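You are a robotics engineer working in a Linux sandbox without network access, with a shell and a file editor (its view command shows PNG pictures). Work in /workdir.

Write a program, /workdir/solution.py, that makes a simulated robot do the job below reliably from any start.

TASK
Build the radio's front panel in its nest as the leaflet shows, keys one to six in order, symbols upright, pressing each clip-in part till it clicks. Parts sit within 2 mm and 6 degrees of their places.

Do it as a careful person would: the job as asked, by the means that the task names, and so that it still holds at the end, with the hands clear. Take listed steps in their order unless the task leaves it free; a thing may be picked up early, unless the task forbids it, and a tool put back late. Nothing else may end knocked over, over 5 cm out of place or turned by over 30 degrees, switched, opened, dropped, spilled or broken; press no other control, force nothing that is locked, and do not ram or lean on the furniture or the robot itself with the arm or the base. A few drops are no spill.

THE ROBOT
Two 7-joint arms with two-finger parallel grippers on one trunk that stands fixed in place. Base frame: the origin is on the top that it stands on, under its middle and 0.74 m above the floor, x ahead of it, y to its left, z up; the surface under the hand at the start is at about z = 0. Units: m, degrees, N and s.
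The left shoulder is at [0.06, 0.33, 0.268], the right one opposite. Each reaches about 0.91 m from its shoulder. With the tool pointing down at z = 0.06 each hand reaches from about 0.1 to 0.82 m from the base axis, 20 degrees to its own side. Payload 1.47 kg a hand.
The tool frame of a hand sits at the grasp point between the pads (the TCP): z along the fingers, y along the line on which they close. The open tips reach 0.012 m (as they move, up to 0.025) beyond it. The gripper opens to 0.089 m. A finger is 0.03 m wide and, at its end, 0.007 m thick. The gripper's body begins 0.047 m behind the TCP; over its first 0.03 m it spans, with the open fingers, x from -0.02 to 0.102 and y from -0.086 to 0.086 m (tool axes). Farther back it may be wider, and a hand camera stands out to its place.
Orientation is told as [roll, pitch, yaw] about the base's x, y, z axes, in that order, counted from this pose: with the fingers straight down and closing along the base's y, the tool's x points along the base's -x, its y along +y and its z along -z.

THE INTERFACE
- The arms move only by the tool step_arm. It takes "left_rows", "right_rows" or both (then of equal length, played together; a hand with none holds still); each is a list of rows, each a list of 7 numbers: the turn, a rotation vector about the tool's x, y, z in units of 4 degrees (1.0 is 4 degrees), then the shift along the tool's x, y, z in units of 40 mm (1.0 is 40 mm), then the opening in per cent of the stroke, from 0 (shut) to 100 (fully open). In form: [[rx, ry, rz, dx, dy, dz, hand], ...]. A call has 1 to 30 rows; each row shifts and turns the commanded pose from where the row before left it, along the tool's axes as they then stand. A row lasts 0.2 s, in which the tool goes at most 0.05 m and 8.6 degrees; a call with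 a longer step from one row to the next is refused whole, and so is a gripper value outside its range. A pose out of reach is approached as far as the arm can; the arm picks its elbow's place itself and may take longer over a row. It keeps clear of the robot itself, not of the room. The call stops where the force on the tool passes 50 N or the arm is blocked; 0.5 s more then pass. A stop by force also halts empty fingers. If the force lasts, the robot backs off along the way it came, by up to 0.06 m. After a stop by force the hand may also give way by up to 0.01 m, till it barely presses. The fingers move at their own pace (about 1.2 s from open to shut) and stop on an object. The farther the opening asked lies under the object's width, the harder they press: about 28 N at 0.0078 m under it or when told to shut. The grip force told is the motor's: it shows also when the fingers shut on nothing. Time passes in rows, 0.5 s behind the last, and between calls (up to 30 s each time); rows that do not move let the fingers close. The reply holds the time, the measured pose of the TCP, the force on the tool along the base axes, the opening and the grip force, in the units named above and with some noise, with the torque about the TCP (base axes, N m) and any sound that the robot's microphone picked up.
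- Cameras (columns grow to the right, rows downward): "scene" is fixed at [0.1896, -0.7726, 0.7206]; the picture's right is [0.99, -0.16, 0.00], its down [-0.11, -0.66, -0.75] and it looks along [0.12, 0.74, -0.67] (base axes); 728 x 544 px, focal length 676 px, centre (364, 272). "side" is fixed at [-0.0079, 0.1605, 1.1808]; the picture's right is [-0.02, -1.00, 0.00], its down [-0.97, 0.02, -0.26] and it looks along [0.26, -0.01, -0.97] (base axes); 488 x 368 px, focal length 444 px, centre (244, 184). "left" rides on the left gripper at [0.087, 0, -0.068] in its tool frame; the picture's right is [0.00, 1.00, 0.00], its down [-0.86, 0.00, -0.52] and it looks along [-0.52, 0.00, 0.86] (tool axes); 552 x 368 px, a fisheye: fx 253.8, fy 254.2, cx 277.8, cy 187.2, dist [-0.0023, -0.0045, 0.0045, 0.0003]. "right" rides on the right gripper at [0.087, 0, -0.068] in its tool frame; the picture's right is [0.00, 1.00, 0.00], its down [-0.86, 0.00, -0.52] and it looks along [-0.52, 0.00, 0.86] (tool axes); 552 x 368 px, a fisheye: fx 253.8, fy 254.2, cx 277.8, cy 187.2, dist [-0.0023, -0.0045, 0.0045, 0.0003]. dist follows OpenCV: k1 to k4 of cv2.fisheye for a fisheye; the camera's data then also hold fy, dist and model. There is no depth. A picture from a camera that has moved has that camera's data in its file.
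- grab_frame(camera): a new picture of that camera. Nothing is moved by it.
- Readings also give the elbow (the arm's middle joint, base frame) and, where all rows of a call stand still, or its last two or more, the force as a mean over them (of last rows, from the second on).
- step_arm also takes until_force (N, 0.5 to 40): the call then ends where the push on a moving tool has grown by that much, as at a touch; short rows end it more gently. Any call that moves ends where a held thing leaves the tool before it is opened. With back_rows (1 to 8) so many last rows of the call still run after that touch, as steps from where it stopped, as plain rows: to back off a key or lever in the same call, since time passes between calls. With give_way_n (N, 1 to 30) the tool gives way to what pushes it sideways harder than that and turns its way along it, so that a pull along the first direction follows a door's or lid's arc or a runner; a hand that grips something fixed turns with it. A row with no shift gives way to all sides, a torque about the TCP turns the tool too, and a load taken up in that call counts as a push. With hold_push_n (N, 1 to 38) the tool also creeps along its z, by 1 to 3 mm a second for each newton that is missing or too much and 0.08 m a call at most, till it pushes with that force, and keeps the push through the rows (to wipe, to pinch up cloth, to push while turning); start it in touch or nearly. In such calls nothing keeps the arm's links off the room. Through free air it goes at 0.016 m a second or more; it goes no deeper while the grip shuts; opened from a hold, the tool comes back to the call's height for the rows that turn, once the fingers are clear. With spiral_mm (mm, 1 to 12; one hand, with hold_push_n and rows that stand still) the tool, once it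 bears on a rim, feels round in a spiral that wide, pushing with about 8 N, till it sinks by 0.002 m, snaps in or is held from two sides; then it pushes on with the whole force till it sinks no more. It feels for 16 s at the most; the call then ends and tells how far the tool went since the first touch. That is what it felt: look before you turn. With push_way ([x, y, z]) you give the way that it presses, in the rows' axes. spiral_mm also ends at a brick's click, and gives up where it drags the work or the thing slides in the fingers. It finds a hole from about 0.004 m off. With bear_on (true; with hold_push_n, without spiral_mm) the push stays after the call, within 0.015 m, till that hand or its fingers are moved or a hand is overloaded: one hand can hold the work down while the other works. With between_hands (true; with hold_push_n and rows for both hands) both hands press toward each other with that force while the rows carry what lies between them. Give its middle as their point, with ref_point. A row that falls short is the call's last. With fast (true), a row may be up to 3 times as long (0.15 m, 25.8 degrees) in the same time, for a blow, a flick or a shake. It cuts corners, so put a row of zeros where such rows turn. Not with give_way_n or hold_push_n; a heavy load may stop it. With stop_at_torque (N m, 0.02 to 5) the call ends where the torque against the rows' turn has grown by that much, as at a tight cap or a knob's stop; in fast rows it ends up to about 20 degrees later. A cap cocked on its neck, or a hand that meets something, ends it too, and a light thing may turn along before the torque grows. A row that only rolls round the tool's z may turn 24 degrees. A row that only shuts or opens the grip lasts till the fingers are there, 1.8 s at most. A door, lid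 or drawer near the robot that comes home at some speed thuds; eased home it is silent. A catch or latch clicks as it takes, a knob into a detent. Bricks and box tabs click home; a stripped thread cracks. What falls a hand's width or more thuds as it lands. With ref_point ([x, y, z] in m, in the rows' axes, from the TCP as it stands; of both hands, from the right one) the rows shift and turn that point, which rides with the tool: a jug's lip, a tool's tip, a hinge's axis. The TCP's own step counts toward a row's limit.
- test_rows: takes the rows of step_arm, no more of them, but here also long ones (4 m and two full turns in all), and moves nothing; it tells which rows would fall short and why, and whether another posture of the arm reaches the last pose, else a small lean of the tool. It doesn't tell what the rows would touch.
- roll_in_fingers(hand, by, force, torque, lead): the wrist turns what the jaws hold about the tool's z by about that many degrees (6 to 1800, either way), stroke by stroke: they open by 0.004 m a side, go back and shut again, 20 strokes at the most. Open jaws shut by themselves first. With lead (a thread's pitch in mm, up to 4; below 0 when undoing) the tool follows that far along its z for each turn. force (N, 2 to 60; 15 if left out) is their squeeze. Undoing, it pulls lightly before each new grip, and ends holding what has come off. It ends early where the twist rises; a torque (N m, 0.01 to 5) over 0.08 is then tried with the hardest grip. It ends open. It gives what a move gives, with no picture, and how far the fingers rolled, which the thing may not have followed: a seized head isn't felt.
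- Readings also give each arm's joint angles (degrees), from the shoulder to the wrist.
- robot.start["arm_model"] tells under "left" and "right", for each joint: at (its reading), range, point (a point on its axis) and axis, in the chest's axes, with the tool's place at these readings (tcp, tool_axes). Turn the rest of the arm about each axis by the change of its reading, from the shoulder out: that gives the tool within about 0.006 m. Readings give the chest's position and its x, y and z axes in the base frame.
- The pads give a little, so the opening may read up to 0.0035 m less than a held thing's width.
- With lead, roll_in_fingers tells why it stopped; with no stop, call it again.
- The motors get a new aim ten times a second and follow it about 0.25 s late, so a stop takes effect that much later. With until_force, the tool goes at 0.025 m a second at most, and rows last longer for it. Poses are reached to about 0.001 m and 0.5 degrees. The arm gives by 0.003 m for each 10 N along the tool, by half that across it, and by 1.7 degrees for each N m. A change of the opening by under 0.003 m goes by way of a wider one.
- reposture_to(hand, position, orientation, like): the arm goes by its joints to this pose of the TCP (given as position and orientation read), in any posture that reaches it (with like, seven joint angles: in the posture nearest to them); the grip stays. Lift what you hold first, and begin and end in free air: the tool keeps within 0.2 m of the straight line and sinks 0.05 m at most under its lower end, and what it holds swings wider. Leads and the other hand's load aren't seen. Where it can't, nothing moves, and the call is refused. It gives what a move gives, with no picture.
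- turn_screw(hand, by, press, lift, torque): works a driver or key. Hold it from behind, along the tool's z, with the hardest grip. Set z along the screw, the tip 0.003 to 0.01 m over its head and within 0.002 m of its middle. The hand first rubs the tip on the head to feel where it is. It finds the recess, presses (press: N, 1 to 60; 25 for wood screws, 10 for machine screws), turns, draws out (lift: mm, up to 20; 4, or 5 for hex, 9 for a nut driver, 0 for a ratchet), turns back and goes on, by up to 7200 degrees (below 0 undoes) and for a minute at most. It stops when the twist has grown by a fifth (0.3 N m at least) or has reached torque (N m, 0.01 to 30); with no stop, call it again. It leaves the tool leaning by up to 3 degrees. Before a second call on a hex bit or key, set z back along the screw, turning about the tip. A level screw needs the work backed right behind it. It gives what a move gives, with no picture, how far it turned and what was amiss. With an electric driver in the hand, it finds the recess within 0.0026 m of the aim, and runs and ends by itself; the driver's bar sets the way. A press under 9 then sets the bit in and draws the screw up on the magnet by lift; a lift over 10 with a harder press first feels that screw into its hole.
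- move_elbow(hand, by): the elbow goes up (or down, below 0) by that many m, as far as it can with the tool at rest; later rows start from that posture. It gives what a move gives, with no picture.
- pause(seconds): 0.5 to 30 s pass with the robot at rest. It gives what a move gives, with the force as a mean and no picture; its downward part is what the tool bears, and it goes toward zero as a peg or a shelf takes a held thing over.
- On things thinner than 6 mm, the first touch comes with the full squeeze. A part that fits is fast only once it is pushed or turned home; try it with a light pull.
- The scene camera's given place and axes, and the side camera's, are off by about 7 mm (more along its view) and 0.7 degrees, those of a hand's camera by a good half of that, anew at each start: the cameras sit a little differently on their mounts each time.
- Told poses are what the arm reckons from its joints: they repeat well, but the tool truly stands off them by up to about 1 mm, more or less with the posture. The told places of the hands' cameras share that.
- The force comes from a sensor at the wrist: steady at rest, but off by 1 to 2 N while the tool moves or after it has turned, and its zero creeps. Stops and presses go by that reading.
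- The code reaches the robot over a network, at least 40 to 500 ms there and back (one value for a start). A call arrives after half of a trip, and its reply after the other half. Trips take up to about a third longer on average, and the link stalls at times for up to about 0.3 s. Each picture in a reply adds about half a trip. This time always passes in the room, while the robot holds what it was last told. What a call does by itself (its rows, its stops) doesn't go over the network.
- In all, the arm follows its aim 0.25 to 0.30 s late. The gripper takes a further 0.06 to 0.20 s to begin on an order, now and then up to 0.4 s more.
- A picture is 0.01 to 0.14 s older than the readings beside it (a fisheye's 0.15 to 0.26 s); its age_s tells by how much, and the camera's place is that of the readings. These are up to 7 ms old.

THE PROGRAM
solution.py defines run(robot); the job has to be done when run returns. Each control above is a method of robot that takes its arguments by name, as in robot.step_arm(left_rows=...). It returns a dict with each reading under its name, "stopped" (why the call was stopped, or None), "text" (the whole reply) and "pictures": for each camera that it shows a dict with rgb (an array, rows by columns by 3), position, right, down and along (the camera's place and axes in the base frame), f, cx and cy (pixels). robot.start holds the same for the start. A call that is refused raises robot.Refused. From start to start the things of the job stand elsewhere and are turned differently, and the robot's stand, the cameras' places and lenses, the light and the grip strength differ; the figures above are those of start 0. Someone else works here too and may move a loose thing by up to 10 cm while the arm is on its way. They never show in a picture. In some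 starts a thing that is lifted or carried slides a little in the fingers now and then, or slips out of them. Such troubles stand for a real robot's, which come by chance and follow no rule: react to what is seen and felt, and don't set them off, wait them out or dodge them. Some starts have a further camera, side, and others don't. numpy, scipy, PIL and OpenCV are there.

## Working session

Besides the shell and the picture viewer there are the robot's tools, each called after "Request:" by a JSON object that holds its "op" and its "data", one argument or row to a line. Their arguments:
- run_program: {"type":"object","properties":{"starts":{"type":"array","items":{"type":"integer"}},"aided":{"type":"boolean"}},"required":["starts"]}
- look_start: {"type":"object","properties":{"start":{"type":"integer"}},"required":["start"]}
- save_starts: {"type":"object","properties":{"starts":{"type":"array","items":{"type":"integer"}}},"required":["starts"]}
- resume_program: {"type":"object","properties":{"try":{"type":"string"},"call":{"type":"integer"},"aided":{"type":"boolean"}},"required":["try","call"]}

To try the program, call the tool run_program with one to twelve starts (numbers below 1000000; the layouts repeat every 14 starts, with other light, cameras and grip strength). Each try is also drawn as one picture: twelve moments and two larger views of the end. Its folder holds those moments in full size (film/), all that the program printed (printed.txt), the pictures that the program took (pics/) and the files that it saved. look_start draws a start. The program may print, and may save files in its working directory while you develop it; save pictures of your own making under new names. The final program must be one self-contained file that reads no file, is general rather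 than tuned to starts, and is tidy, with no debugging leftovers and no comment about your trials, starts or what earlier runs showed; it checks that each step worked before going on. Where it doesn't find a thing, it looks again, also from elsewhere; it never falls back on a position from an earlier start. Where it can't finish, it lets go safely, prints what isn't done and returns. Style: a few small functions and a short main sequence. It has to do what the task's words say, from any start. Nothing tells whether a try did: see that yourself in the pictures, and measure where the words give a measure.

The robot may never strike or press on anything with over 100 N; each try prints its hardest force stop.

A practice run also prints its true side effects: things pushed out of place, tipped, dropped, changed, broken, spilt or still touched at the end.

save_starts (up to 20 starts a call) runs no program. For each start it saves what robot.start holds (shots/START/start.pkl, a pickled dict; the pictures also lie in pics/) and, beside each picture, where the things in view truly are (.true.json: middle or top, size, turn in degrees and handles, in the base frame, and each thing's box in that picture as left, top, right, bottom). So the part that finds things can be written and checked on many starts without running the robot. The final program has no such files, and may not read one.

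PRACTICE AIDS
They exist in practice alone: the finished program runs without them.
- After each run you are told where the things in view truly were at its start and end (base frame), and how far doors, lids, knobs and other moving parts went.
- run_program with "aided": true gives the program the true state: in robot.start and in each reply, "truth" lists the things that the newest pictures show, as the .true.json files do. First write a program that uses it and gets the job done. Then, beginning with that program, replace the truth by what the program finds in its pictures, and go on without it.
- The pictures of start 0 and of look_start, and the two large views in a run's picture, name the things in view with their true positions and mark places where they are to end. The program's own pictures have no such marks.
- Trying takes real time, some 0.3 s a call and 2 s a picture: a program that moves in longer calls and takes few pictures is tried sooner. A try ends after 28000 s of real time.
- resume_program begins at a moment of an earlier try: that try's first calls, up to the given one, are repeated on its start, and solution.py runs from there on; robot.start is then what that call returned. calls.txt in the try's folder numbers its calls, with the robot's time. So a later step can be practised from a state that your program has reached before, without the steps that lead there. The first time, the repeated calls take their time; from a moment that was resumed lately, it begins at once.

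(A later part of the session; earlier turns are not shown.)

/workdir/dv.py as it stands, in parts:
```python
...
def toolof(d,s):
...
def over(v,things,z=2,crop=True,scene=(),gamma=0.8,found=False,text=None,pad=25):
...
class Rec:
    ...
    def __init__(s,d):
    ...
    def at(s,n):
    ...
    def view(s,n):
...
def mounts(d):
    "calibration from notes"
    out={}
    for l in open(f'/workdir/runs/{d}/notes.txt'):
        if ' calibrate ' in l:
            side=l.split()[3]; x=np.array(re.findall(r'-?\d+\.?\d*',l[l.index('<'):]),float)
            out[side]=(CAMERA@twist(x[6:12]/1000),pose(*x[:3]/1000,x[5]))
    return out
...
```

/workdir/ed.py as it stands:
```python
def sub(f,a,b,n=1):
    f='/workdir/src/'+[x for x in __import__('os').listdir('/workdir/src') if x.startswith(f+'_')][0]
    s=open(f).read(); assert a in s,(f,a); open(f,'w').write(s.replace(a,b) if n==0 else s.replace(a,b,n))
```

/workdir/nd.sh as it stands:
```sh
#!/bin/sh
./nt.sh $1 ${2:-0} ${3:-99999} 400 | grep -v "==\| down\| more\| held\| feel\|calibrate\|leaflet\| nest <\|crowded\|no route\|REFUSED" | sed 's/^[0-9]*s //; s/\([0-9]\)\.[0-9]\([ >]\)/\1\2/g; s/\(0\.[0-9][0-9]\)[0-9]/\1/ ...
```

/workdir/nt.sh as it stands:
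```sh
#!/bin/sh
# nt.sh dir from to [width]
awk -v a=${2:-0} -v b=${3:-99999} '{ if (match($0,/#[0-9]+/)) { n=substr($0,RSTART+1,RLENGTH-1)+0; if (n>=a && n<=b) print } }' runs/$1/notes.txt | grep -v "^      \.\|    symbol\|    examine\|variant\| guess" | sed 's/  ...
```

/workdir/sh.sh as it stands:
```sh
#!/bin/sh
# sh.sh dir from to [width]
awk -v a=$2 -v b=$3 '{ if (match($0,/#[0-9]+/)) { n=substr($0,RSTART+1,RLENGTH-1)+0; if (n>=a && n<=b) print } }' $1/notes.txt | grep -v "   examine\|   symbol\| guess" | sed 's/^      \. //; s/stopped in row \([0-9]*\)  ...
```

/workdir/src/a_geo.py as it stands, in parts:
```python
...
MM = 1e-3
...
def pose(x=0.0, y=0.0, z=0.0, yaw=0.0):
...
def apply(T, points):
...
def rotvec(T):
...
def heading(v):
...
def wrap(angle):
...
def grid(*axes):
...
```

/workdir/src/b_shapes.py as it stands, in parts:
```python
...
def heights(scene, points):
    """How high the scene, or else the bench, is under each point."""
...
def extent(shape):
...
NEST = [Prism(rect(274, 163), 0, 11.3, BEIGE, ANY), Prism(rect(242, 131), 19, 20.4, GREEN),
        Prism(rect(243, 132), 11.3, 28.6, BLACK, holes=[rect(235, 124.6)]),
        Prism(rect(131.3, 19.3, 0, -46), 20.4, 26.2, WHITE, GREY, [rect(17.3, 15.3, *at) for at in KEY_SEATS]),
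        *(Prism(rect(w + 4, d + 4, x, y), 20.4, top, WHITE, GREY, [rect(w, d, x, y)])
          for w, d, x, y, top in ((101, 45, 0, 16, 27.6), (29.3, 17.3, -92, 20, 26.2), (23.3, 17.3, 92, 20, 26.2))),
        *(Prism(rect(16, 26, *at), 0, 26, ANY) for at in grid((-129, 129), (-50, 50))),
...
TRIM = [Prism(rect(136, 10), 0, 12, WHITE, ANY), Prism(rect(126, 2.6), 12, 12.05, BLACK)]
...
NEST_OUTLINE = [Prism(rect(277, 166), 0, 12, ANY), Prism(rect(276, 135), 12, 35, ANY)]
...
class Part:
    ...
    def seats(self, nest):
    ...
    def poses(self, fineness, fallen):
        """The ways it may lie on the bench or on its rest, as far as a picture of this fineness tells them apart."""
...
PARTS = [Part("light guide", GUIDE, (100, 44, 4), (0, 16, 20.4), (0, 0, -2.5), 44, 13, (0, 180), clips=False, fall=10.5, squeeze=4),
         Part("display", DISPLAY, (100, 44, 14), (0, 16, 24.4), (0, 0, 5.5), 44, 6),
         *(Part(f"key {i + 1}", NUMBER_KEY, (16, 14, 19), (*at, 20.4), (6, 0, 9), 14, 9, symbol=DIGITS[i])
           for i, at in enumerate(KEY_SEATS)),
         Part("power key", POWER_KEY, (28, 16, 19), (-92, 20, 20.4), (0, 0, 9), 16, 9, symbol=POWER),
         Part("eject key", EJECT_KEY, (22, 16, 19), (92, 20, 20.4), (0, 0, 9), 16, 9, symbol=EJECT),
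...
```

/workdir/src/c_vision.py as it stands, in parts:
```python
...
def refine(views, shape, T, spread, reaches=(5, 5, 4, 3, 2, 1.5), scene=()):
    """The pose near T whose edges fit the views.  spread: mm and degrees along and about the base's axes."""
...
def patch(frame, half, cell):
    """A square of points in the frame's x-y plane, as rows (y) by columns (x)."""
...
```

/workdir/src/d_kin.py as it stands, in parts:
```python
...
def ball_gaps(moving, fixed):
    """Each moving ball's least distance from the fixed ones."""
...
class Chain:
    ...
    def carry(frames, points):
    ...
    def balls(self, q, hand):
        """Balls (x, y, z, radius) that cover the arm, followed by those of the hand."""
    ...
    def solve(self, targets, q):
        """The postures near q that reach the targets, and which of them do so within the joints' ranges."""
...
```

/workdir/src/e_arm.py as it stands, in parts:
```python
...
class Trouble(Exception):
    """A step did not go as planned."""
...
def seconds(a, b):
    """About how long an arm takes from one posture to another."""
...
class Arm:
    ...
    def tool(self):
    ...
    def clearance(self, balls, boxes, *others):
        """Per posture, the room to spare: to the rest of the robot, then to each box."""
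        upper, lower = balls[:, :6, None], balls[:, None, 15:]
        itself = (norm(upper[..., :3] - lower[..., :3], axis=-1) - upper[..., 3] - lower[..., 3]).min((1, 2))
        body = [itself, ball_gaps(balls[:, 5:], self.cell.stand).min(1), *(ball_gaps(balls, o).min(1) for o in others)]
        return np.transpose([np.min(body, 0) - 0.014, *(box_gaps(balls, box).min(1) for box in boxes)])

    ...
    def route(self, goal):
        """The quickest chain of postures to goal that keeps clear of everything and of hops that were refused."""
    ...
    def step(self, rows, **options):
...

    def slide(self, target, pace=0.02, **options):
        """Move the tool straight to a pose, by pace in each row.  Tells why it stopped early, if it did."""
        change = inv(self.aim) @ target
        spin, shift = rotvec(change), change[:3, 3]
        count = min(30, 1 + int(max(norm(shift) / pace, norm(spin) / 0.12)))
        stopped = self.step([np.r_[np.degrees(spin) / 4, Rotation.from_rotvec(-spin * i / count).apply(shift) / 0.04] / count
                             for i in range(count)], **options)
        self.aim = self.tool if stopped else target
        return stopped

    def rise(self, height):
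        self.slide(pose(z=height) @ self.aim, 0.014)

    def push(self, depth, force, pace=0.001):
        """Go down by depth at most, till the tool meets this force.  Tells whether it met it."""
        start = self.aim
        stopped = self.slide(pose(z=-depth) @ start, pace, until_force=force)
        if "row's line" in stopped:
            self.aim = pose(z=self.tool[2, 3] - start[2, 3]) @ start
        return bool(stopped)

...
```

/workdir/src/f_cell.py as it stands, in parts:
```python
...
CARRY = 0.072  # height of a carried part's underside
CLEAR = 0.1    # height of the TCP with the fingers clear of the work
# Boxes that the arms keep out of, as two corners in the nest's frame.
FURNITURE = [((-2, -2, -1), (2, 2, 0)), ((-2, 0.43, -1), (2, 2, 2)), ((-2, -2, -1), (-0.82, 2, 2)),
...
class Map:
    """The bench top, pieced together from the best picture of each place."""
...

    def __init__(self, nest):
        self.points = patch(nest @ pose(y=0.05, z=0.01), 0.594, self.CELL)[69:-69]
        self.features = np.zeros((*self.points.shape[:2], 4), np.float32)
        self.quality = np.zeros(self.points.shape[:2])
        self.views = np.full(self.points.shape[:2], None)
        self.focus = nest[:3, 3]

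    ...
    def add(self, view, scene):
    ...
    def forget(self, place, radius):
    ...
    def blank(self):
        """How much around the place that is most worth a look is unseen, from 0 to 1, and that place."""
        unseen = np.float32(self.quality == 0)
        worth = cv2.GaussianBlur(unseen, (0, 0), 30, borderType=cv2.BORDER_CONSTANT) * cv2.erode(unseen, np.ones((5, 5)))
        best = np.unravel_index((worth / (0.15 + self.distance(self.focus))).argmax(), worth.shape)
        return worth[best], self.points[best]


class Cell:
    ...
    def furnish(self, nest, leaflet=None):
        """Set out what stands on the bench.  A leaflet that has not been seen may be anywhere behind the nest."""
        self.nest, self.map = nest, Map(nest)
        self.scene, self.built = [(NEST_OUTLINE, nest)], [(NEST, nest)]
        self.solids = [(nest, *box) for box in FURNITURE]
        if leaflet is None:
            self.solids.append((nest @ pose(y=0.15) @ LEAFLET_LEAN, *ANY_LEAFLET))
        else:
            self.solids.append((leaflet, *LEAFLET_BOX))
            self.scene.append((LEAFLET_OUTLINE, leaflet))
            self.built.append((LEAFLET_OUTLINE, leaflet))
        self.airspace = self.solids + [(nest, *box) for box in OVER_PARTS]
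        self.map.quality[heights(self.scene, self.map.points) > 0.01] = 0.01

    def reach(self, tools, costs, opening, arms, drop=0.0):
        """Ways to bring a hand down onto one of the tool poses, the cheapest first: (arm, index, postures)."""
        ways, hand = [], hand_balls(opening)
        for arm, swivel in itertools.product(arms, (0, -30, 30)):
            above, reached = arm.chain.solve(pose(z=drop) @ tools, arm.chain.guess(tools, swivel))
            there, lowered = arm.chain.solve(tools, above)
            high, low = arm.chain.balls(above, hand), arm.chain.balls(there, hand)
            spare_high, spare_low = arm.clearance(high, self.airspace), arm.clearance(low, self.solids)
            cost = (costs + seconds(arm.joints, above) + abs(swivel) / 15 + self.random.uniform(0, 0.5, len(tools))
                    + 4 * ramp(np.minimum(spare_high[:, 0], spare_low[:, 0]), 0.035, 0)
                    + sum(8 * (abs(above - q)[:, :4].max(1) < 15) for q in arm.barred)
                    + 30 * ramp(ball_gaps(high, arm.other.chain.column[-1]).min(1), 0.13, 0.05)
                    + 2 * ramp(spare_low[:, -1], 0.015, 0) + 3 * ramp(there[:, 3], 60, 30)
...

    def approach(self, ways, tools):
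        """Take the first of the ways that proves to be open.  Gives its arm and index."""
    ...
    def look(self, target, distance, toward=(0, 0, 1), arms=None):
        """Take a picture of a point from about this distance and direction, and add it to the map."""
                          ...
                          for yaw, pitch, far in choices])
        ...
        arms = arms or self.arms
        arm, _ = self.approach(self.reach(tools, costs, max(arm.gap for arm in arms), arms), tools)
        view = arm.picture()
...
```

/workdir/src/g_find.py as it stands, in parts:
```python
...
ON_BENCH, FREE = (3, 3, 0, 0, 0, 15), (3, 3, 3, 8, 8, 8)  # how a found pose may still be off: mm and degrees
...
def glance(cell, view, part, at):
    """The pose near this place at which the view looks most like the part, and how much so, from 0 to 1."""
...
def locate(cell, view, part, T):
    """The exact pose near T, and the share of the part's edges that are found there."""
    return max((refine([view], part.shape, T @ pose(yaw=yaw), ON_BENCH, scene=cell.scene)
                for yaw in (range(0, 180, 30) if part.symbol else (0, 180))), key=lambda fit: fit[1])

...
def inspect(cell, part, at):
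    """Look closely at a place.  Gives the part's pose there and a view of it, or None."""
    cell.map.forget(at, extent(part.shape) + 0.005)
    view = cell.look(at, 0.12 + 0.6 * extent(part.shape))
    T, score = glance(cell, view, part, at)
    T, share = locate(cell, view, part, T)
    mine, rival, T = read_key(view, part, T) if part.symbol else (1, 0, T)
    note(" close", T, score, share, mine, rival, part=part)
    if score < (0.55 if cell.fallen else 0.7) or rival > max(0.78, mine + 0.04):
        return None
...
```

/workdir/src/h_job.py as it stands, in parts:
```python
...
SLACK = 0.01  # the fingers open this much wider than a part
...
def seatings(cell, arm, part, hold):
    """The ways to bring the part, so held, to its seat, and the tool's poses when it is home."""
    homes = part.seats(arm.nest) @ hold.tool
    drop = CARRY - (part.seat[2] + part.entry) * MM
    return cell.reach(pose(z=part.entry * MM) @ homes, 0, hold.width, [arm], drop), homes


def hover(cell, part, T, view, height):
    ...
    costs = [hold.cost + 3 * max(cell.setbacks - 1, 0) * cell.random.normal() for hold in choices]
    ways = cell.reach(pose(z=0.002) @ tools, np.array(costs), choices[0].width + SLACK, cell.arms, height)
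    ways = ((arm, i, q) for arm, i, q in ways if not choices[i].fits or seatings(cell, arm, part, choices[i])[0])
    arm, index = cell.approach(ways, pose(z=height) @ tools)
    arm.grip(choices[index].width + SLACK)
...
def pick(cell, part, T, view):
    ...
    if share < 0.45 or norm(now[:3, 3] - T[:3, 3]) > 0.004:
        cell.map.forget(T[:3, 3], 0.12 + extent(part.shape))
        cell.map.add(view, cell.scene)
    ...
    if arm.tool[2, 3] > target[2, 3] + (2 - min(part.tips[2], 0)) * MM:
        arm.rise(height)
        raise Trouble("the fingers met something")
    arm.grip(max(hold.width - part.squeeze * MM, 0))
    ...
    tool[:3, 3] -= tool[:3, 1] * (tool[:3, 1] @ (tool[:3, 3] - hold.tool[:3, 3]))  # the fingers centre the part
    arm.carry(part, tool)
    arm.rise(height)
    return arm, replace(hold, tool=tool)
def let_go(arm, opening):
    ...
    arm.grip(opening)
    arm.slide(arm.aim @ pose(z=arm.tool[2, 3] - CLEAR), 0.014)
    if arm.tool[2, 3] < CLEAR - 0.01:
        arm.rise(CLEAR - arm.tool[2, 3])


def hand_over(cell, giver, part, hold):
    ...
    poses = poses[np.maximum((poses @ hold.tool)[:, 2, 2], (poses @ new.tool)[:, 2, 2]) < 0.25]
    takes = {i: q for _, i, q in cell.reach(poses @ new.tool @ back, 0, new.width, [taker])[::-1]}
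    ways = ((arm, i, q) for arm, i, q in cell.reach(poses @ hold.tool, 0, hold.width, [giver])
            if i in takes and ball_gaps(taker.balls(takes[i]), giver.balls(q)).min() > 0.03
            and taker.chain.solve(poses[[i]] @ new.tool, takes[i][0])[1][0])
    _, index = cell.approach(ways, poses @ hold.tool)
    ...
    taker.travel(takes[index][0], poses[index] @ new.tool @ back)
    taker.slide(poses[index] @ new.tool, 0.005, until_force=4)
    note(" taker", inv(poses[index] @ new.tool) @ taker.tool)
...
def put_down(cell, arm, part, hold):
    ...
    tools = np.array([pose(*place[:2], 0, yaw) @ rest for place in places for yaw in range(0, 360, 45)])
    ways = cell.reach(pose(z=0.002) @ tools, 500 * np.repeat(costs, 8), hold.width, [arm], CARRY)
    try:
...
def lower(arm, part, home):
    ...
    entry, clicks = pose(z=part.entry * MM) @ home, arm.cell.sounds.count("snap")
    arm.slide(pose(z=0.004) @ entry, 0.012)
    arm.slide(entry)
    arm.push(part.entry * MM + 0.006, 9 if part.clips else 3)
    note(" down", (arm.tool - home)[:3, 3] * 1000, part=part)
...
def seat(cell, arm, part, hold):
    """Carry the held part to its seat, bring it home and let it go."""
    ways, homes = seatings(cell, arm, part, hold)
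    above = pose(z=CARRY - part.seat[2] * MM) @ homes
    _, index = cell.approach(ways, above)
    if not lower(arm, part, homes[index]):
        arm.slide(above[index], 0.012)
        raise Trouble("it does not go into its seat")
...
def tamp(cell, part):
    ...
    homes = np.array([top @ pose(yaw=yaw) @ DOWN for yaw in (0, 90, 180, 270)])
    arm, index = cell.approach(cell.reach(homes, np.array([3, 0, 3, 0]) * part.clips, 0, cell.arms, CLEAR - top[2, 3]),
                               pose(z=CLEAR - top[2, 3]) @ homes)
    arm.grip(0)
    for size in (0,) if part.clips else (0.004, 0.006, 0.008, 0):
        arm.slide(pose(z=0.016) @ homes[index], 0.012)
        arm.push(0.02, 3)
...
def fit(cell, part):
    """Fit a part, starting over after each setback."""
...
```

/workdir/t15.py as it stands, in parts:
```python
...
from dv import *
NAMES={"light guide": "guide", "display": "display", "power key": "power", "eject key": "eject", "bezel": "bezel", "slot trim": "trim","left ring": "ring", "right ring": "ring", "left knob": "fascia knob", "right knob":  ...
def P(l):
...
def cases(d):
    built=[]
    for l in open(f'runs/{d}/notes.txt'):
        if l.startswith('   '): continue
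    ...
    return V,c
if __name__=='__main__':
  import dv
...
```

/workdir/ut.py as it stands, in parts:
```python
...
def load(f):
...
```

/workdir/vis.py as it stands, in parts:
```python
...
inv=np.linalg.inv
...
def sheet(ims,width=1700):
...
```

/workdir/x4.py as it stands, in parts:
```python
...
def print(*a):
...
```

```bash
cd /workdir && awk '/== right ring/{f=1} /== left knob/{f=0} f' runs/024_start176/notes.txt | grep -v "^      \.\|variant\|examine" | sed 's/TRUE.*//; s/  */ /g' | cut -c1-100 | head -52; ./nd.sh 024_start171 85 125 130
```

```text
606s #334 == right ring 
606s #334 guess 0.940 [-0.17 0.02 0. ] 0.716 [0.12 0.08 0.01]
606s #334 no route left [ 67.6 19.9 0.1 112.2 11.4 59.7 33.9] [133.09 -3.52 0.01 152.36 -0.01 31.16 
606s #334 no route left [ 67.6 19.9 0.1 112.2 11.4 59.7 33.9] [134.3 -0.88 0.01 149.28 -0.01 31.61 7
606s #334 no route left [ 67.6 19.9 0.1 112.2 11.4 59.7 33.9] [125.84 -18.82 9.12 166.83 -18.63 19.5
620s #335 no route left [ 67.6 19.9 0.1 112.2 11.4 59.7 33.9] [133.48 16.49 1.38 118.9 -8.28 59.44 1
620s #335 no route left [ 67.6 19.9 0.1 112.2 11.4 59.7 33.9] [102.4 -4.1 31.26 152.34 4.09 31.24 50
630s #336 no route right [-116.3 12.4 -3.8 118.7 0.9 48.9 119.3] [134.85 12.12 2.71 126.3 -19.15 50.
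630s #336 no route left [ 58.1 -48.4 0.9 130.3 0.8 98. -1.3] [103.33 -1.03 31.11 149.28 1.01 31.61 7
630s #336 no route left [ 58.1 -48.4 0.9 130.3 0.8 98. -1.3] [105.16 -22.04 36.12 167.25 7.63 18.67 
630s #336 guess 0.594 [ 0.34 -0.52 0. ] 0.739 [0.1 0.12 0.01]
652s #339 guess 0.594 [ 0.34 -0.52 0. ] 0.152 [-0.08 0. 0.01]
656s #342 guess 0.594 [ 0.34 -0.52 0. ] 0.254 [ 0.05 -0.32 0.01]
661s #345 guess 0.594 [ 0.34 -0.52 0. ] 0.225 [0.03 0.31 0.01]
666s #348 guess 0.594 [ 0.34 -0.52 0. ] 0.079 [-0.02 0.01 0.01]
672s #352 close <345.2 -516.0 0.0 | 0.0 0.0 0.2> 0.528 0.162 1 0 
672s #352 guess 0.585 [ 0.61 -0.34 0. ] 0.082 [ 0.27 -0.52 0.01]
677s #355 close <612.3 -337.2 0.0 | 0.0 0.0 -2.7> 0.499 0.144 1 0 
677s #355 guess 0.576 [ 0.4 -0.45 0. ] 0.165 [ 0.41 -0.13 0.01]
682s #358 guess 0.576 [ 0.4 -0.45 0. ] 0.116 [ 0.35 -0.11 0.01]
685s #361 guess 0.576 [ 0.4 -0.45 0. ] 0.117 [ 0.09 -0.35 0.01]
689s #364 guess 0.576 [ 0.4 -0.45 0. ] 0.102 [ 0.47 -0.77 0.01]
695s #367 guess 0.576 [ 0.4 -0.45 0. ] 0.091 [0.68 0.04 0.01]
701s #370 guess 0.576 [ 0.4 -0.45 0. ] 0.056 [ 0.43 -0.05 0.01]
706s #373 close <400.1 -450.5 0.0 | 0.0 0.0 0.6> 0.529 0.146 1 0 
706s #373 guess 0.529 [0.02 0.42 0. ] 0.079 [-0.01 -0. 0.01]
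710s #376 guess 0.529 [0.02 0.42 0. ] 0.057 [ 0.42 -0.04 0.01]
715s #379 guess 0.529 [0.02 0.42 0. ] 0.101 [0.05 0.36 0.01]
725s #383 guess 0.572 [-0.07 0.27 0. ] 0.051 [ 0.04 -0.38 0.01]
734s #387 close <-82.6 281.4 0.0 | 0.0 0.0 -0.8> 0.191 0.250 1 0 
734s #387 guess 0.529 [0.02 0.42 0. ] 0.047 [-0.03 0.32 0.01]
734s #387 no route left [158.5 -28.2 8. 166.7 -0.4 56.6 165.3] [-164.9 -57.4 4.19 154. -2.71 98.09 1
748s #390 guess 0.500 [ 0.63 -0.38 0. ] 0.040 [0.08 0.28 0.01]
753s #393 guess 0.500 [ 0.63 -0.38 0. ] 0.052 [-0. -0.34 0.01]
761s #397 guess 0.639 [ 0.05 -0.21 0. ] 0.029 [ 0.09 -0.28 0.01]
770s #401 close <37.6 -221.0 0.0 | 0.0 0.0 -0.0> 0.000 0.107 1 0 
770s #401 guess 0.500 [ 0.63 -0.38 0. ] 0.028 [ 0.09 -0.28 0.01]
774s #404 guess 0.679 [ 0.18 -0.39 0. ] 0.025 [ 0.3 -0.08 0.01]
780s #407 close <164.2 -403.9 0.0 | 0.0 0.0 0.0> 0.000 0.000 1 0 
780s #407 guess 0.500 [ 0.63 -0.38 0. ] 0.026 [ 0.3 -0.08 0.01]
784s #410 guess 0.500 [ 0.63 -0.38 0. ] 0.013 [ 0.05 -0.39 0.01]
791s #414 TROUBLE it is not to be seen 
791s #414 == right ring 
811s #426 nest search <203.6 -127.1 46.0 | 0.3 0.3 -59.5> -0.027 
811s #426 guess 0 None 0.642 [ 0.29 -0.17 0.01]
817s #429 guess 0 None 0.502 [ 0.33 -0.13 0.01]
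820s #432 guess 0 None 0.430 [ 0.33 -0.21 0.01]
824s #435 guess 0 None 0.811 [0.48 0.01 0.01]
828s #438 guess 0.534 [ 0.59 -0.34 0. ] 0.369 [ 0.26 -0.13 0.01]
832s #441 guess 0.534 [ 0.59 -0.34 0. ] 0.768 [ 0.58 -0.06 0.01]
838s #444 guess 0.530 [ 0.6 -0.36 0. ] 0.877 [-0.03 0.06 0.01]
844s #447 guess 0.530 [ 0.6 -0.36 0. ] 0.852 [ 0.46 -0.55 0.01]
#88 hover <437 57 7|0 0 -94> 0.71 right <0 0 28 | 0 0 -0> 0.06 True T[436 58 7] -94 0
#99 done T[303 170 31] -90 0
#102 close <135 -52 0|0 0 67> 0.85 0.93 0.95 0.62 T[135 -53 10] 68 0
#106 hover <135 -52 9|0 0 67> 0.95 right <0 0 34 | 0 0 90> 20.00 False T[135 -53 10] 68 0
#119 !! it lies awkwardly T[130 117 10] 90 0
#122 close <130 116 0|0 0 90> 0.88 0.93 0.96 0.65 T[130 117 10] 90 0
```

```bash
cd /workdir && cat > t18.py <<'E'
"slides in the fingers, from truth"
from dv import *
for d in sorted(glob.glob('runs/02[24]_*')):
    L=pickle.load(open(d+'/log.pkl','rb'))['log']
    for s in('left','right'):
        ref=None
        for n,a,k,r in L:
            if s+'_position' not in r: continue
            if r[s+'_grasp_force']<5 or r[s+'_finger_gap']<.005 or k.get('until_force'): ref=None if r[s+'_grasp_force']<5 else 'x'; continue
            if ref=='x': continue
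            T=toolof(r,s); tr=[t for t in r.get('truth',[]) if 'centre' in t]
            if not tr: continue
            t=min(tr,key=lambda t:norm(apply(T,(0,0,.025))-t['centre'])); p=apply(inv(T),t['centre'])*1000
            if norm(p)>50: continue
            y=wrap(t['yaw']-heading(T[:3,1]))
            if ref and (norm(p-ref[0])>2.5 or t['tilt']>3 or abs(wrap(y-ref[1]))>3): print(d[-8:],n,a,t['name'],p-ref[0],'tilt',t['tilt'],'yaw %.0f'%wrap(y-ref[1]))
            ref=(p,y)
E
python3 t18.py; awk '/== left ring/{f=1} /== right ring/{f=0} f' runs/024_start168/notes.txt | grep -v "variant\|examine" | cut -c1-190 | tail -18 | head -9
```

```text
start141 484 reposture_to silver slot trim [ 0.24 -0.09 -0.68] tilt 6 yaw 0
start141 485 step_arm silver slot trim [0.22 0.5  0.49] tilt 5 yaw -0
start142 63 step_arm white light guide [-0.19  0.17  0.12] tilt 6 yaw 0
start147 361 reposture_to silver slot trim [ 0.55 -0.33  0.7 ] tilt 30 yaw 1
start147 382 reposture_to silver knob ring [-0.47  0.87  2.89] tilt 4 yaw -1
start147 383 pause silver knob ring [ 0.02 -0.09  0.  ] tilt 4 yaw -0
start147 385 step_arm silver knob ring [-0.45  0.08  0.09] tilt 4 yaw -0
start147 386 step_arm silver knob ring [0.48 0.15 0.44] tilt 4 yaw 0
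start147 64 step_arm white light guide [ 0.08 -0.52  0.58] tilt 6 yaw 0
start150 229 step_arm display [ 0.38  0.71 -0.1 ] tilt 180 yaw 0
start150 230 reposture_to display [-1.12 -0.69  0.6 ] tilt 180 yaw 0
start150 231 pause display [ 0.1 -0.1 -0. ] tilt 180 yaw 0
start150 233 step_arm display [ 0.04  0.3  -0.5 ] tilt 180 yaw -0
start150 234 step_arm display [-0.14  0.14  0.3 ] tilt 180 yaw 0
start150 416 step_arm display [ 0.49 -0.36  0.6 ] tilt 180 yaw 0
start150 417 reposture_to display [-0.03  0.51 -0.8 ] tilt 180 yaw -0
start150 418 pause display [0.  0.1 0. ] tilt 180 yaw 0
start150 420 step_arm display [0.2 0.2 0.3] tilt 180 yaw 0
start150 421 step_arm display [ 0.7 -0.6  0.3] tilt 180 yaw 0
start150 492 step_arm display [-0.46 -0.72 -0.28] tilt 180 yaw 0
start150 493 reposture_to display [ 0.09 -0.18  0.37] tilt 174 yaw -1
start150 494 reposture_to display [-0.03  0.17 -0.09] tilt 180 yaw 1
start150 495 pause display [-0.09 -0.4   0.23] tilt 180 yaw -0
start150 497 step_arm display [-0.08  0.2  -0.29] tilt 180 yaw 0
start150 498 step_arm display [ 0.04  0.2  -0.42] tilt 180 yaw 0
start150 830 step_arm display [ 0.43 -0.34  0.14] tilt 180 yaw -0
start150 831 reposture_to display [ 0.28  0.43 -0.48] tilt 180 yaw -0
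start150 832 step_arm display [ 0.09  0.32 -0.44] tilt 180 yaw -0
start150 886 step_arm display [-0.59 -0.2   0.1 ] tilt 180 yaw 0
start150 887 reposture_to display [0.05 0.41 0.07] tilt 180 yaw 0
start150 888 step_arm display [ 0.09  0.31 -0.6 ] tilt 180 yaw -0
start150 917 step_arm display [ 0.79 -0.28  0.32] tilt 180 yaw 0
start150 918 reposture_to display [ 0.87  0.24 -0.28] tilt 180 yaw -0
start150 919 pause display [0.1  0.24 0.03] tilt 180 yaw -0
start150 921 step_arm display [-0.38  0.46  0.62] tilt 180 yaw 0
start150 922 step_arm display [ 0.33 -0.76 -0.43] tilt 180 yaw -0
start168 92 reposture_to display [-0.   0.3  4.5] tilt 0 yaw -1
start169 183 reposture_to number five key [-0.41  0.3   2.7 ] tilt 0 yaw 0
start171 300 step_arm silver slot trim [-5.49  0.49  0.17] tilt 42 yaw -3
start171 301 reposture_to silver slot trim [ 1.44 -1.15  0.04] tilt 31 yaw 12
start171 302 step_arm silver slot trim [2.76 0.6  0.2 ] tilt 8 yaw 0
start171 303 step_arm silver slot trim [0.22 0.14 0.71] tilt 3 yaw -7
start176 519 reposture_to silver knob ring [ 0.12 -0.11  0.3 ] tilt 28 yaw 3
start176 520 reposture_to silver knob ring [0.28 0.23 0.  ] tilt 28 yaw 1
start176 521 reposture_to silver knob ring [ 0.66  0.32 -0.3 ] tilt 2 yaw -3
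      . #459 895.3 repo l [403.7 206.2 354.5] [1.1, -5.0, 111.7] F[0.3, -0.2, -0.3] g13.3/0.0  
      . #460 898.3 repo l [167.4 479.   88.1] [-0.1, 16.0, 59.8] F[0.3, 0.0, 0.4] g13.3/0.1  
899s #462  close <135.0 423.4 0.0 | 0.0 0.0 -2.0> 0.979 0.970 1 0  TRUE [168. 331.   4.] -47.0 0  TRUE [135. 424.   4.] -3.0 0
      . #463 905.2 repo l [136.8 424.6 101.8] [-0.1, -30.1, -128.1] F[-0.1, 0.4, 0.0] g13.3/0.1  
      . #464 906.7 step l [135.7 424.2 102. ] [-0.1, -30.1, -128.1] F[0.1, -0.3, 0.0] g51.1/0.1  
908s #466  hover <134.4 422.9 4.0 | 0.0 0.0 -3.0> 0.744 left <1.2 1.7 29.5 | 0.0 -30.0 -126.0> 37.500 True  TRUE [168. 331.   4.] -47.0 0  TRUE [135. 424.   4.] -3.0 0
      . #467 909.2 step l [135.8 424.7  54.6] [-0.1, -30.3, -128.6] F[0.0, -0.2, 0.3] g51.1/0.1  
      . #468 911.6 step l [136.  424.5  29.4] [-0.1, -30.2, -128.6] F[0.1, -0.2, 0.0] g51.1/0.1  
      . #469 913.1 step l [136.  424.4  29.5] [-0.1, -30.2, -129.1] F[0.1, -0.3, 0.2] g40.7/20.9  
```

```bash
cd /workdir && ./sh.sh runs/024_start181 262 271 165 | grep -v variant; ./sh.sh runs/024_start171 292 308 165 | grep -v variant; python3 - <<'E'
from dv import *
R=Rec('024_start181'); T=pose(-.037,-.155,0,17); ims=[over(R.view(n),[(TRIM,T)],z=1,crop=False) for n in R.pics if 262<n<272]
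R=Rec('024_start171'); T=pose(.15,.259,0,-76); ims+=[over(R.view(n),[(TRIM,T)],z=1,crop=False) for n in R.pics if 290<n<300]
cv2.imwrite('v/a.png',sheet(ims,1200))
E
```

```text
#262 479.8 step r [ 279.5 -187.2   62.8] [0.1, -0.1, -45.3] F[0.1, -0.1, 0.1] g15.7/0.1  
#263 481.1 step r [ 279.2 -187.3  100.3] [0.2, -0.2, -45.3] F[0.1, -0.1, 0.0] g15.7/0.0  
481s #263  done   TRUE [ 295. -172.   37.] -45.0 0
481s #263 == slot trim 
#264 489.1 repo r [ -99.5 -178.6   78.4] [0.0, 15.9, -159.9] F[-1.9, 1.1, 0.9] g15.7/0.1  
490s #266  close <-43.8 -157.4 0.0 | 0.0 0.0 16.6> 0.876 0.793 1 0  TRUE [ -37. -155.    6.] 17.0 0
#267 492.5 repo r [ -43.1 -157.3  106.7] [-0.1, 14.9, -163.5] F[-2.2, 1.1, 1.3] g15.7/0.0  
#268 493.6 step r [ -43.2 -157.4  106.7] [-0.2, 15.0, -163.5] F[-2.2, 0.9, 1.1] g19.6/0.1  
495s #270  hover <-44.3 -157.3 6.0 | 0.0 0.0 17.3> 0.651 right <0.9 -0.0 34.4 | 0.0 15.0 180.0> 14.027 True  TRUE [ -37. -155.    6.] 17.0 0
#271 496.3 step r [ -43.2 -157.2   59.1] [0.0, 15.1, -163.0] F[-2.0, 0.8, 0.9] g19.6/0.1  
542s #292  close <150.1 258.2 0.0 | 0.0 0.0 103.7> 0.929 0.948 1 0  TRUE [150. 259.   6.] -76.0 0
#293 544.6 repo l [150.8 253.7 108. ] [0.3, 29.9, -76.1] F[-0.3, -0.2, 0.2] g15.6/0.1  
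#294 545.7 step l [150.8 253.7 107.8] [0.1, 30.1, -76.3] F[-0.2, 0.1, 0.2] g19.6/0.1  
547s #296  hover <149.6 257.7 6.0 | 0.0 0.0 103.7> 0.855 left <-4.2 -0.0 35.5 | 0.0 30.0 180.0> 25.659 True  TRUE [150. 259.   6.] -76.0 0
#297 548.5 step l [150.7 254.   60.3] [0.0, 30.3, -76.3] F[-0.4, -0.2, -0.1] g19.6/0.1  
#298 551.0 step l [150.6 253.6  35.8] [0.0, 30.1, -76.3] F[0.1, 0.0, 0.1] g19.6/0.1  
#299 552.5 step l [150.5 253.6  35.7] [0.0, 30.1, -76.3] F[0.3, -0.2, -0.1] g10.1/27.6  
#300 554.3 step l [150.8 253.1 108.6] [0.2, 29.9, -76.3] F[1.4, -0.9, -0.5] g10.4/28.0  
#301 556.1 repo l [339.2 165.8 106.9] [-0.7, 30.1, -89.9] F[-4.0, -0.2, 0.6] g11.2/27.8  
#302 557.4 step l [339.4 165.3  82.7] [-0.3, 30.1, -90.0] F[-1.9, -0.9, 0.9] g10.8/28.1  
#303 558.2 step l [339.2 165.7  78.2] [-0.2, 30.2, -90.1] F[-0.5, -0.4, 0.7] g10.4/27.6  
#304 560.5 step l [339.6 165.4  74.4] [-0.1, 30.1, -90.1] F[0.2, 0.1, 0.9] g10.1/27.2 UF8 i 
560s #304  down [-0.17 -0.38  4.5 ]  TRUE [340. 171.  44.] -88.0 1
#305 562.5 step l [339.9 165.5  74.4] [-0.1, 30.1, -90.1] F[-0.4, 0.4, 1.4] g10.1/27.1 UF7 i 
562s #305  more <2.0 0.1 -4.0 | 0.1 0.0 -0.0> 15 snapsnapsnap
#306 565.9 step l [340.2 165.   70.7] [-0.1, 29.9, -90.1] F[-0.4, -1.4, -0.2] g10.1/28.3 UF14 
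566s #306  more <-0.3 0.4 -1.1 | 0.1 -0.2 -0.0> 21 snapsnapsnap
#307 569.3 step l [340.1 165.3  67. ] [-0.1, 30.0, -90.0] F[-0.6, -1.6, 0.7] g10.1/28.1 UF14 snap, pop
569s #307  more <-1.9 0.3 2.3 | 0.2 -0.1 -0.1> 28 napsnap, pop
#308 570.9 step l [340.1 166.3  67. ] [-0.1, 30.0, -90.0] F[0.1, 0.2, 0.3] g14.1/0.0  snap
```

View /workdir/v/a.png

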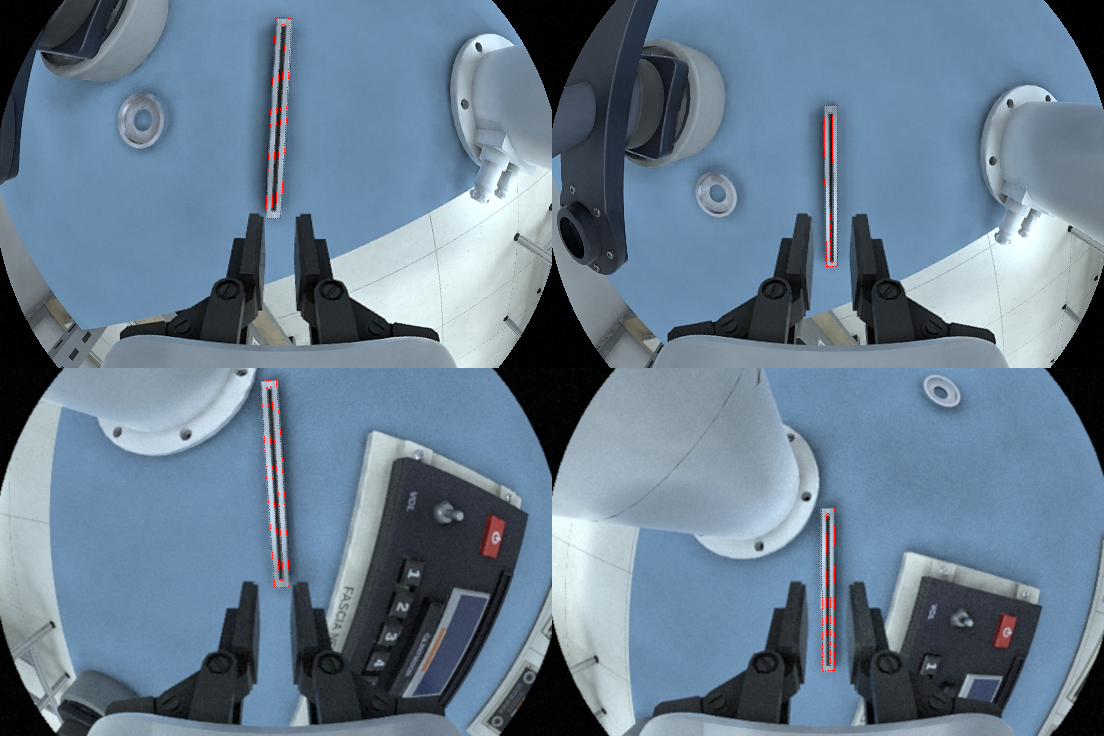

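```bash
cd /workdir && cat > t19.py <<'E'
from t15 import *
def helds(d):
    R=Rec(d); built=[(NEST,R.cell.nest)]
    for l in open(f'runs/{d}/notes.txt'):
        if ' == ' in l: part=next(p for p in PARTS if p.name==l.split('== ')[1].strip())
        if ' done ' in l: built.append((part.shape,part.seats(R.cell.nest)[0]))
        if ' held ' in l:
            n=int(l.split('#')[1].split()[0]); yield n,part,R.view(n),P(l[l.index('exp'):])@pose(*-part.middle),list(built)
if __name__=='__main__':
    ims=[over(v,[(p.shape,T)],z=2 if p.size[0]<50 else 1,scene=b,found=True,text=p.name,pad=30) for n,p,v,T,b in helds('022_start142') if p.name not in('key 2','key 3','key 4','key 5','right knob')]
    cv2.imwrite('v/a.png',sheet(ims,1300))
E
python3 t19.py
```

```text
(no output)
```

View /workdir/v/a.png

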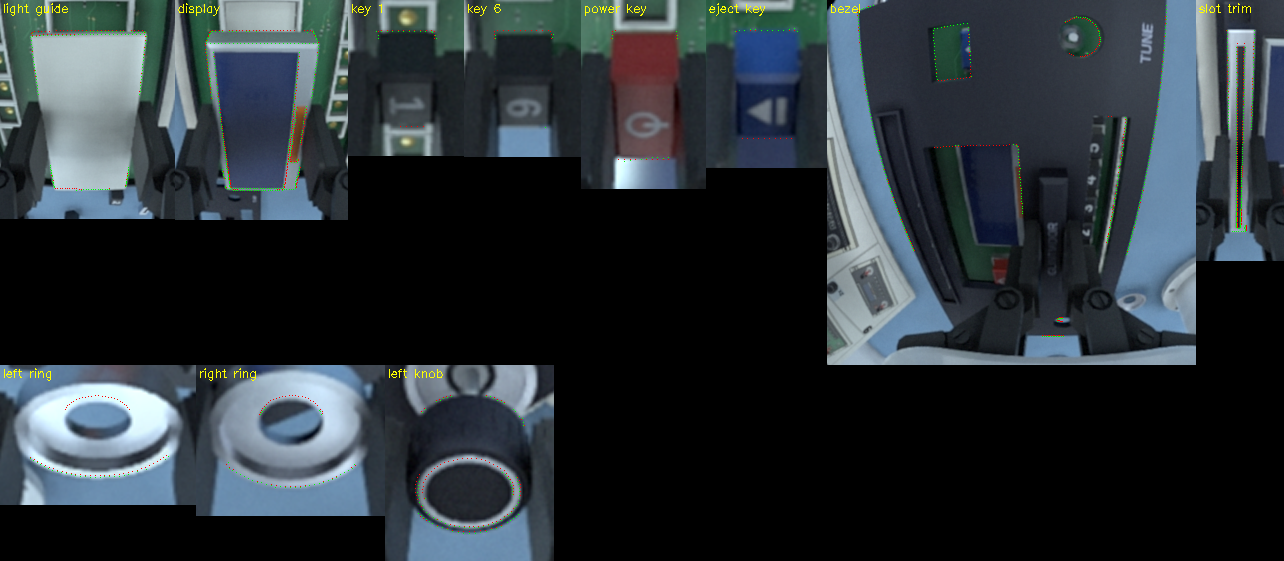

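```bash
cd /workdir && python3 - <<'E'
from ed import sub
# reach takes the high and the low poses
sub('f','''    def reach(self, tools, costs, opening, arms, drop=0.0):
        """Ways to bring a hand down onto one of the tool poses, the cheapest first: (arm, index, postures)."""''',
'''    def reach(self, tools, below, costs, opening, arms):
        """Ways to bring a hand to one of the tool poses and on to its pose below, the cheapest first: (arm, index, postures)."""''')
sub('f','arm.chain.solve(pose(z=drop) @ tools, arm','arm.chain.solve(tools, arm')
sub('f','arm.chain.solve(tools, above)','arm.chain.solve(below, above)')
sub('f','self.reach(tools, costs,','self.reach(tools, tools, costs,')
sub('h','''    """The ways to bring the part, so held, to its seat, and the tool's poses when it is home."""
    homes = part.seats(arm.nest) @ hold.tool
    drop = CARRY - (part.seat[2] + part.entry) * MM
    return cell.reach(pose(z=part.entry * MM) @ homes, 0, hold.width, [arm], drop), homes
''','''    """The ways to bring the part, so held, to its seat, and the tool's poses over it and when it is home."""
    homes = part.seats(arm.nest) @ hold.tool
    above = pose(z=CARRY - part.seat[2] * MM) @ homes
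    return cell.reach(above, pose(z=part.entry * MM) @ homes, 0, hold.width, [arm]), above, homes


def lifted(tool, height):
    """Where the tool comes to by going up a little, and then back along its fingers to this height."""
    return pose(z=0.025) @ tool @ pose(z=(height - 0.025) / min(tool[2, 2], -0.7))
''')
sub('h','''    ways = cell.reach(pose(z=0.002) @ tools, np.array(costs), choices[0].width + SLACK, cell.arms, height)''',
'''    above = np.array([lifted(tool, height) for tool in tools])
    ways = cell.reach(above, pose(z=0.002) @ tools, np.array(costs), choices[0].width + SLACK, cell.arms)''')
sub('h','cell.approach(ways, pose(z=height) @ tools)','cell.approach(ways, above)')
sub('h','''        arm.rise(height)
        raise Trouble("the fingers met something")''','''        arm.slide(pose(z=0.025) @ target, lifted(target, height))
        raise Trouble("the fingers met something")''')
sub('h','''    arm.carry(part, tool)
    arm.rise(height)''','''    arm.carry(part, tool)
    arm.slide(pose(z=0.025) @ target, lifted(target, height))''')
sub('h','cell.reach(poses @ new.tool @ back, 0,','cell.reach(poses @ new.tool @ back, poses @ new.tool, 0,')
sub('h','''cell.reach(poses @ hold.tool, 0, hold.width, [giver])
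            if i in takes and ball_gaps(taker.balls(takes[i]), giver.balls(q)).min() > 0.03
            and taker.chain.solve(poses[[i]] @ new.tool, takes[i][0])[1][0])''','''cell.reach(poses @ hold.tool, poses @ hold.tool, 0, hold.width, [giver])
            if i in takes and ball_gaps(taker.balls(takes[i][0]), giver.balls(q)).min() > 0.03)''')
sub('h','''    ways = cell.reach(pose(z=0.002) @ tools, 500 * np.repeat(costs, 8), hold.width, [arm], CARRY)''',
'''    ways = cell.reach(pose(z=CARRY) @ tools, pose(z=0.002) @ tools, 500 * np.repeat(costs, 8), hold.width, [arm])''')
sub('h','''    ways, homes = seatings(cell, arm, part, hold)
    above = pose(z=CARRY - part.seat[2] * MM) @ homes
''','''    ways, above, homes = seatings(cell, arm, part, hold)
''')
sub('h','''    arm, index = cell.approach(cell.reach(homes, np.array([3, 0, 3, 0]) * part.clips, 0, cell.arms, CLEAR - top[2, 3]),
                               pose(z=CLEAR - top[2, 3]) @ homes)
''','''    above = pose(z=CLEAR - top[2, 3]) @ homes
    arm, index = cell.approach(cell.reach(above, homes, np.array([3, 0, 3, 0]) * part.clips, 0, cell.arms), above)
''')
# slide through several poses
sub('e','''    def slide(self, target, pace=0.02, **options):
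        """Move the tool straight to a pose, by pace in each row.  Tells why it stopped early, if it did."""
        change = inv(self.aim) @ target
        spin, shift = rotvec(change), change[:3, 3]
        count = min(30, 1 + int(max(norm(shift) / pace, norm(spin) / 0.12)))
        stopped = self.step([np.r_[np.degrees(spin) / 4, Rotation.from_rotvec(-spin * i / count).apply(shift) / 0.04] / count
                             for i in range(count)], **options)
        self.aim = self.tool if stopped else target
        return stopped

    def rise(self, height):
        self.slide(pose(z=height) @ self.aim, 0.014)
''','''    def slide(self, *targets, pace=0.014, **options):
        """Move the tool straight from pose to pose, by pace in each row.  Tells why it stopped early, if it did."""
        rows = []
        for change in inv([self.aim, *targets[:-1]]) @ targets:
            spin, shift = rotvec(change), change[:3, 3]
            count = min(30 // len(targets), 1 + int(max(norm(shift) / pace, norm(spin) / 0.12)))
            rows += [np.r_[np.degrees(spin) / 4, Rotation.from_rotvec(-spin * i / count).apply(shift) / 0.04] / count
                     for i in range(count)]
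        stopped = self.step(rows, **options)
        self.aim = self.tool if stopped else targets[-1]
        return stopped
''')
sub('e','@ start, pace, until_force','@ start, pace=pace, until_force')
sub('h','''    arm.slide(arm.aim @ pose(z=arm.tool[2, 3] - CLEAR), 0.014)
    if arm.tool[2, 3] < CLEAR - 0.01:
        arm.rise(CLEAR - arm.tool[2, 3])
''','''    back = arm.aim @ pose(z=min(arm.aim[2, 3] - CLEAR, -0.02))
    arm.slide(back, pose(z=max(CLEAR - back[2, 3], 0)) @ back)
''')
sub('h','new.tool, 0.005, until','new.tool, pace=0.005, until')
sub('h','''    arm.slide(pose(z=0.004) @ entry, 0.012)
    arm.slide(entry)
''','''    if arm.slide(pose(z=0.004) @ entry, pace=0.005, until_force=6):
        return False
    arm.slide(entry)
''')
sub('h','arm.slide(above[index], 0.012)','arm.slide(above[index])')
sub('h','@ homes[index], 0.012)','@ homes[index])')
sub('h','    arm.rise(CLEAR - arm.tool[2, 3])\n    if cell.mislaid','    arm.slide(above[index])\n    if cell.mislaid')
# margin
sub('e','''        return np.transpose([np.min(body, 0) - 0.014,''','''        margin = 0.014 if self.cell.setbacks < 4 else 0.005
        return np.transpose([np.min(body, 0) - margin,''')
# map
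sub('f','''    def __init__(self, nest):
        self.points = patch(nest @ pose(y=0.05, z=0.01), 0.594, self.CELL)[69:-69]
''','''    def __init__(self, nest, scene, stand):
        self.points = patch(nest @ pose(y=0.05, z=0.01), 0.594, self.CELL)[69:-69]
        self.bare = (heights(scene, self.points) < 0.01) & (ball_gaps(np.insert(self.points, 3, 0, -1), stand) > 0)
''')
sub('f','unseen = np.float32(self.quality == 0)','unseen = np.float32(self.bare & (self.quality == 0))')
sub('f','''        self.nest, self.map = nest, Map(nest)
        self.scene, self.built = [(NEST_OUTLINE, nest)], [(NEST, nest)]''','''        self.nest, self.scene, self.built = nest, [(NEST_OUTLINE, nest)], [(NEST, nest)]''')
sub('f','''        self.map.quality[heights(self.scene, self.map.points) > 0.01] = 0.01''','''        self.map = Map(nest, self.scene, self.stand)''')
sub('f','self.bare','self.uncovered',0)
# finding
sub('g','''    return max((refine([view], part.shape, T @ pose(yaw=yaw), ON_BENCH, scene=cell.scene)
                for yaw in (range(0, 180, 30) if part.symbol else (0, 180))), key=lambda fit: fit[1])''',
'''    starts = grid([0], range(0, 180, 30)) if part.symbol else grid((0, -0.04, 0.04), (0, 180))
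    return max((refine([view], part.shape, T @ pose(shift * part.size[0] * MM, yaw=yaw), ON_BENCH, scene=cell.scene)
                for shift, yaw in starts), key=lambda fit: fit[1])''')
sub('g','''    cell.map.forget(at, extent(part.shape) + 0.005)
    view = cell.look(at, 0.12 + 0.6 * extent(part.shape))
    T, score = glance(cell, view, part, at)
''','''    view = cell.look(at, 0.12 + 0.6 * extent(part.shape))
    T, _ = glance(cell, view, part, at)
    T, score = glance(cell, view, part, apply(T, part.middle))
    cell.map.forget(at, extent(part.shape) + (0.005 if score > 0.4 else STRAY))
    cell.map.add(view, cell.scene)
''')
sub('h','0.12 + extent(part.shape))','extent(part.shape) + STRAY)')
sub('f','''# Boxes that''','''STRAY = 0.12   # how far around its place a part is looked for afresh when it is gone
# Boxes that''')
E
grep -n "rise(" src/*.py; cat > t20.py <<'E'
from dv import *
import dv
n=0; dj=dv.dijkstra
def cnt(*a,**k):
    global n; n+=1; return dj(*a,**k)
dv.dijkstra=cnt
for d in sys.argv[1:]:
  R=Rec(d); seen=set()
  for l in open(f'runs/{d}/notes.txt'):
    if ' no route ' in l:
        k=int(l.split('#')[1].split()[0]); c=R.at(k); a=c.arms[l.split()[4]=='right']; x=np.array(re.findall(r'-?\d+\.?\d*',l[l.index('['):]),float); n=0; t=time.time()
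        if (k,a.side) in seen: continue
        seen.add((k,a.side))
        try: r=a.route(x[7:14]); r='%d hops %.0fs'%(len(r),seconds(np.vstack([a.joints,r[:-1]]),r).sum())
        except NoWay: r='none'
        print(d[-3:],k,a.side,a.tool[:3,3],a.chain.poses(x[7:14])[0,:3,3],x[14],r,n,'%.1f'%(time.time()-t))
E
python3 t20.py 024_start176 024_start181 024_start168 022_start141 | head -30
```

```text
176 334 left [ 0.21 -0.13  0.1 ] [-0.18  0.07  0.06] 0.006 none 265 3.1
176 335 left [ 0.21 -0.13  0.1 ] [-0.23  0.    0.09] 0.009 none 214 3.6
176 336 right [-0.19 -0.76  0.13] [-0.23  0.    0.09] 0.009 none 600 11.7
176 336 left [0.17 0.14 0.38] [-0.2   0.07  0.06] 0.0 none 261 3.2
176 387 left [-0.13  0.27  0.09] [-0.08  0.36  0.25] 0.036 none 600 11.3
176 488 left [-0.04  0.24  0.22] [-0.21  0.05  0.08] 0.001 none 229 4.6
176 496 left [-0.04  0.24  0.22] [-0.17  0.05  0.13] 0.004 none 245 6.8
176 517 left [-0.04  0.24  0.22] [-0.13  0.44  0.38] 0.031 none 600 10.1
181 332 left [0.49 0.08 0.38] [-0.11  0.01  0.18] 0.003 none 113 1.7
141 319 right [ 0.49 -0.08  0.25] [-0.37 -0.58  0.13] 0.066 none 600 7.6
141 382 right [-0.37 -0.58  0.13] [ 0.49 -0.08  0.25] 0.065 none 600 7.0
141 384 right [-0.37 -0.58  0.13] [ 0.49 -0.08  0.25] 0.051 none 600 7.4
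141 386 right [-0.37 -0.58  0.13] [ 0.49 -0.08  0.38] 0.046 none 600 12.1
141 389 right [-0.37 -0.58  0.13] [ 0.49 -0.08  0.25] 0.045 none 457 8.6
```

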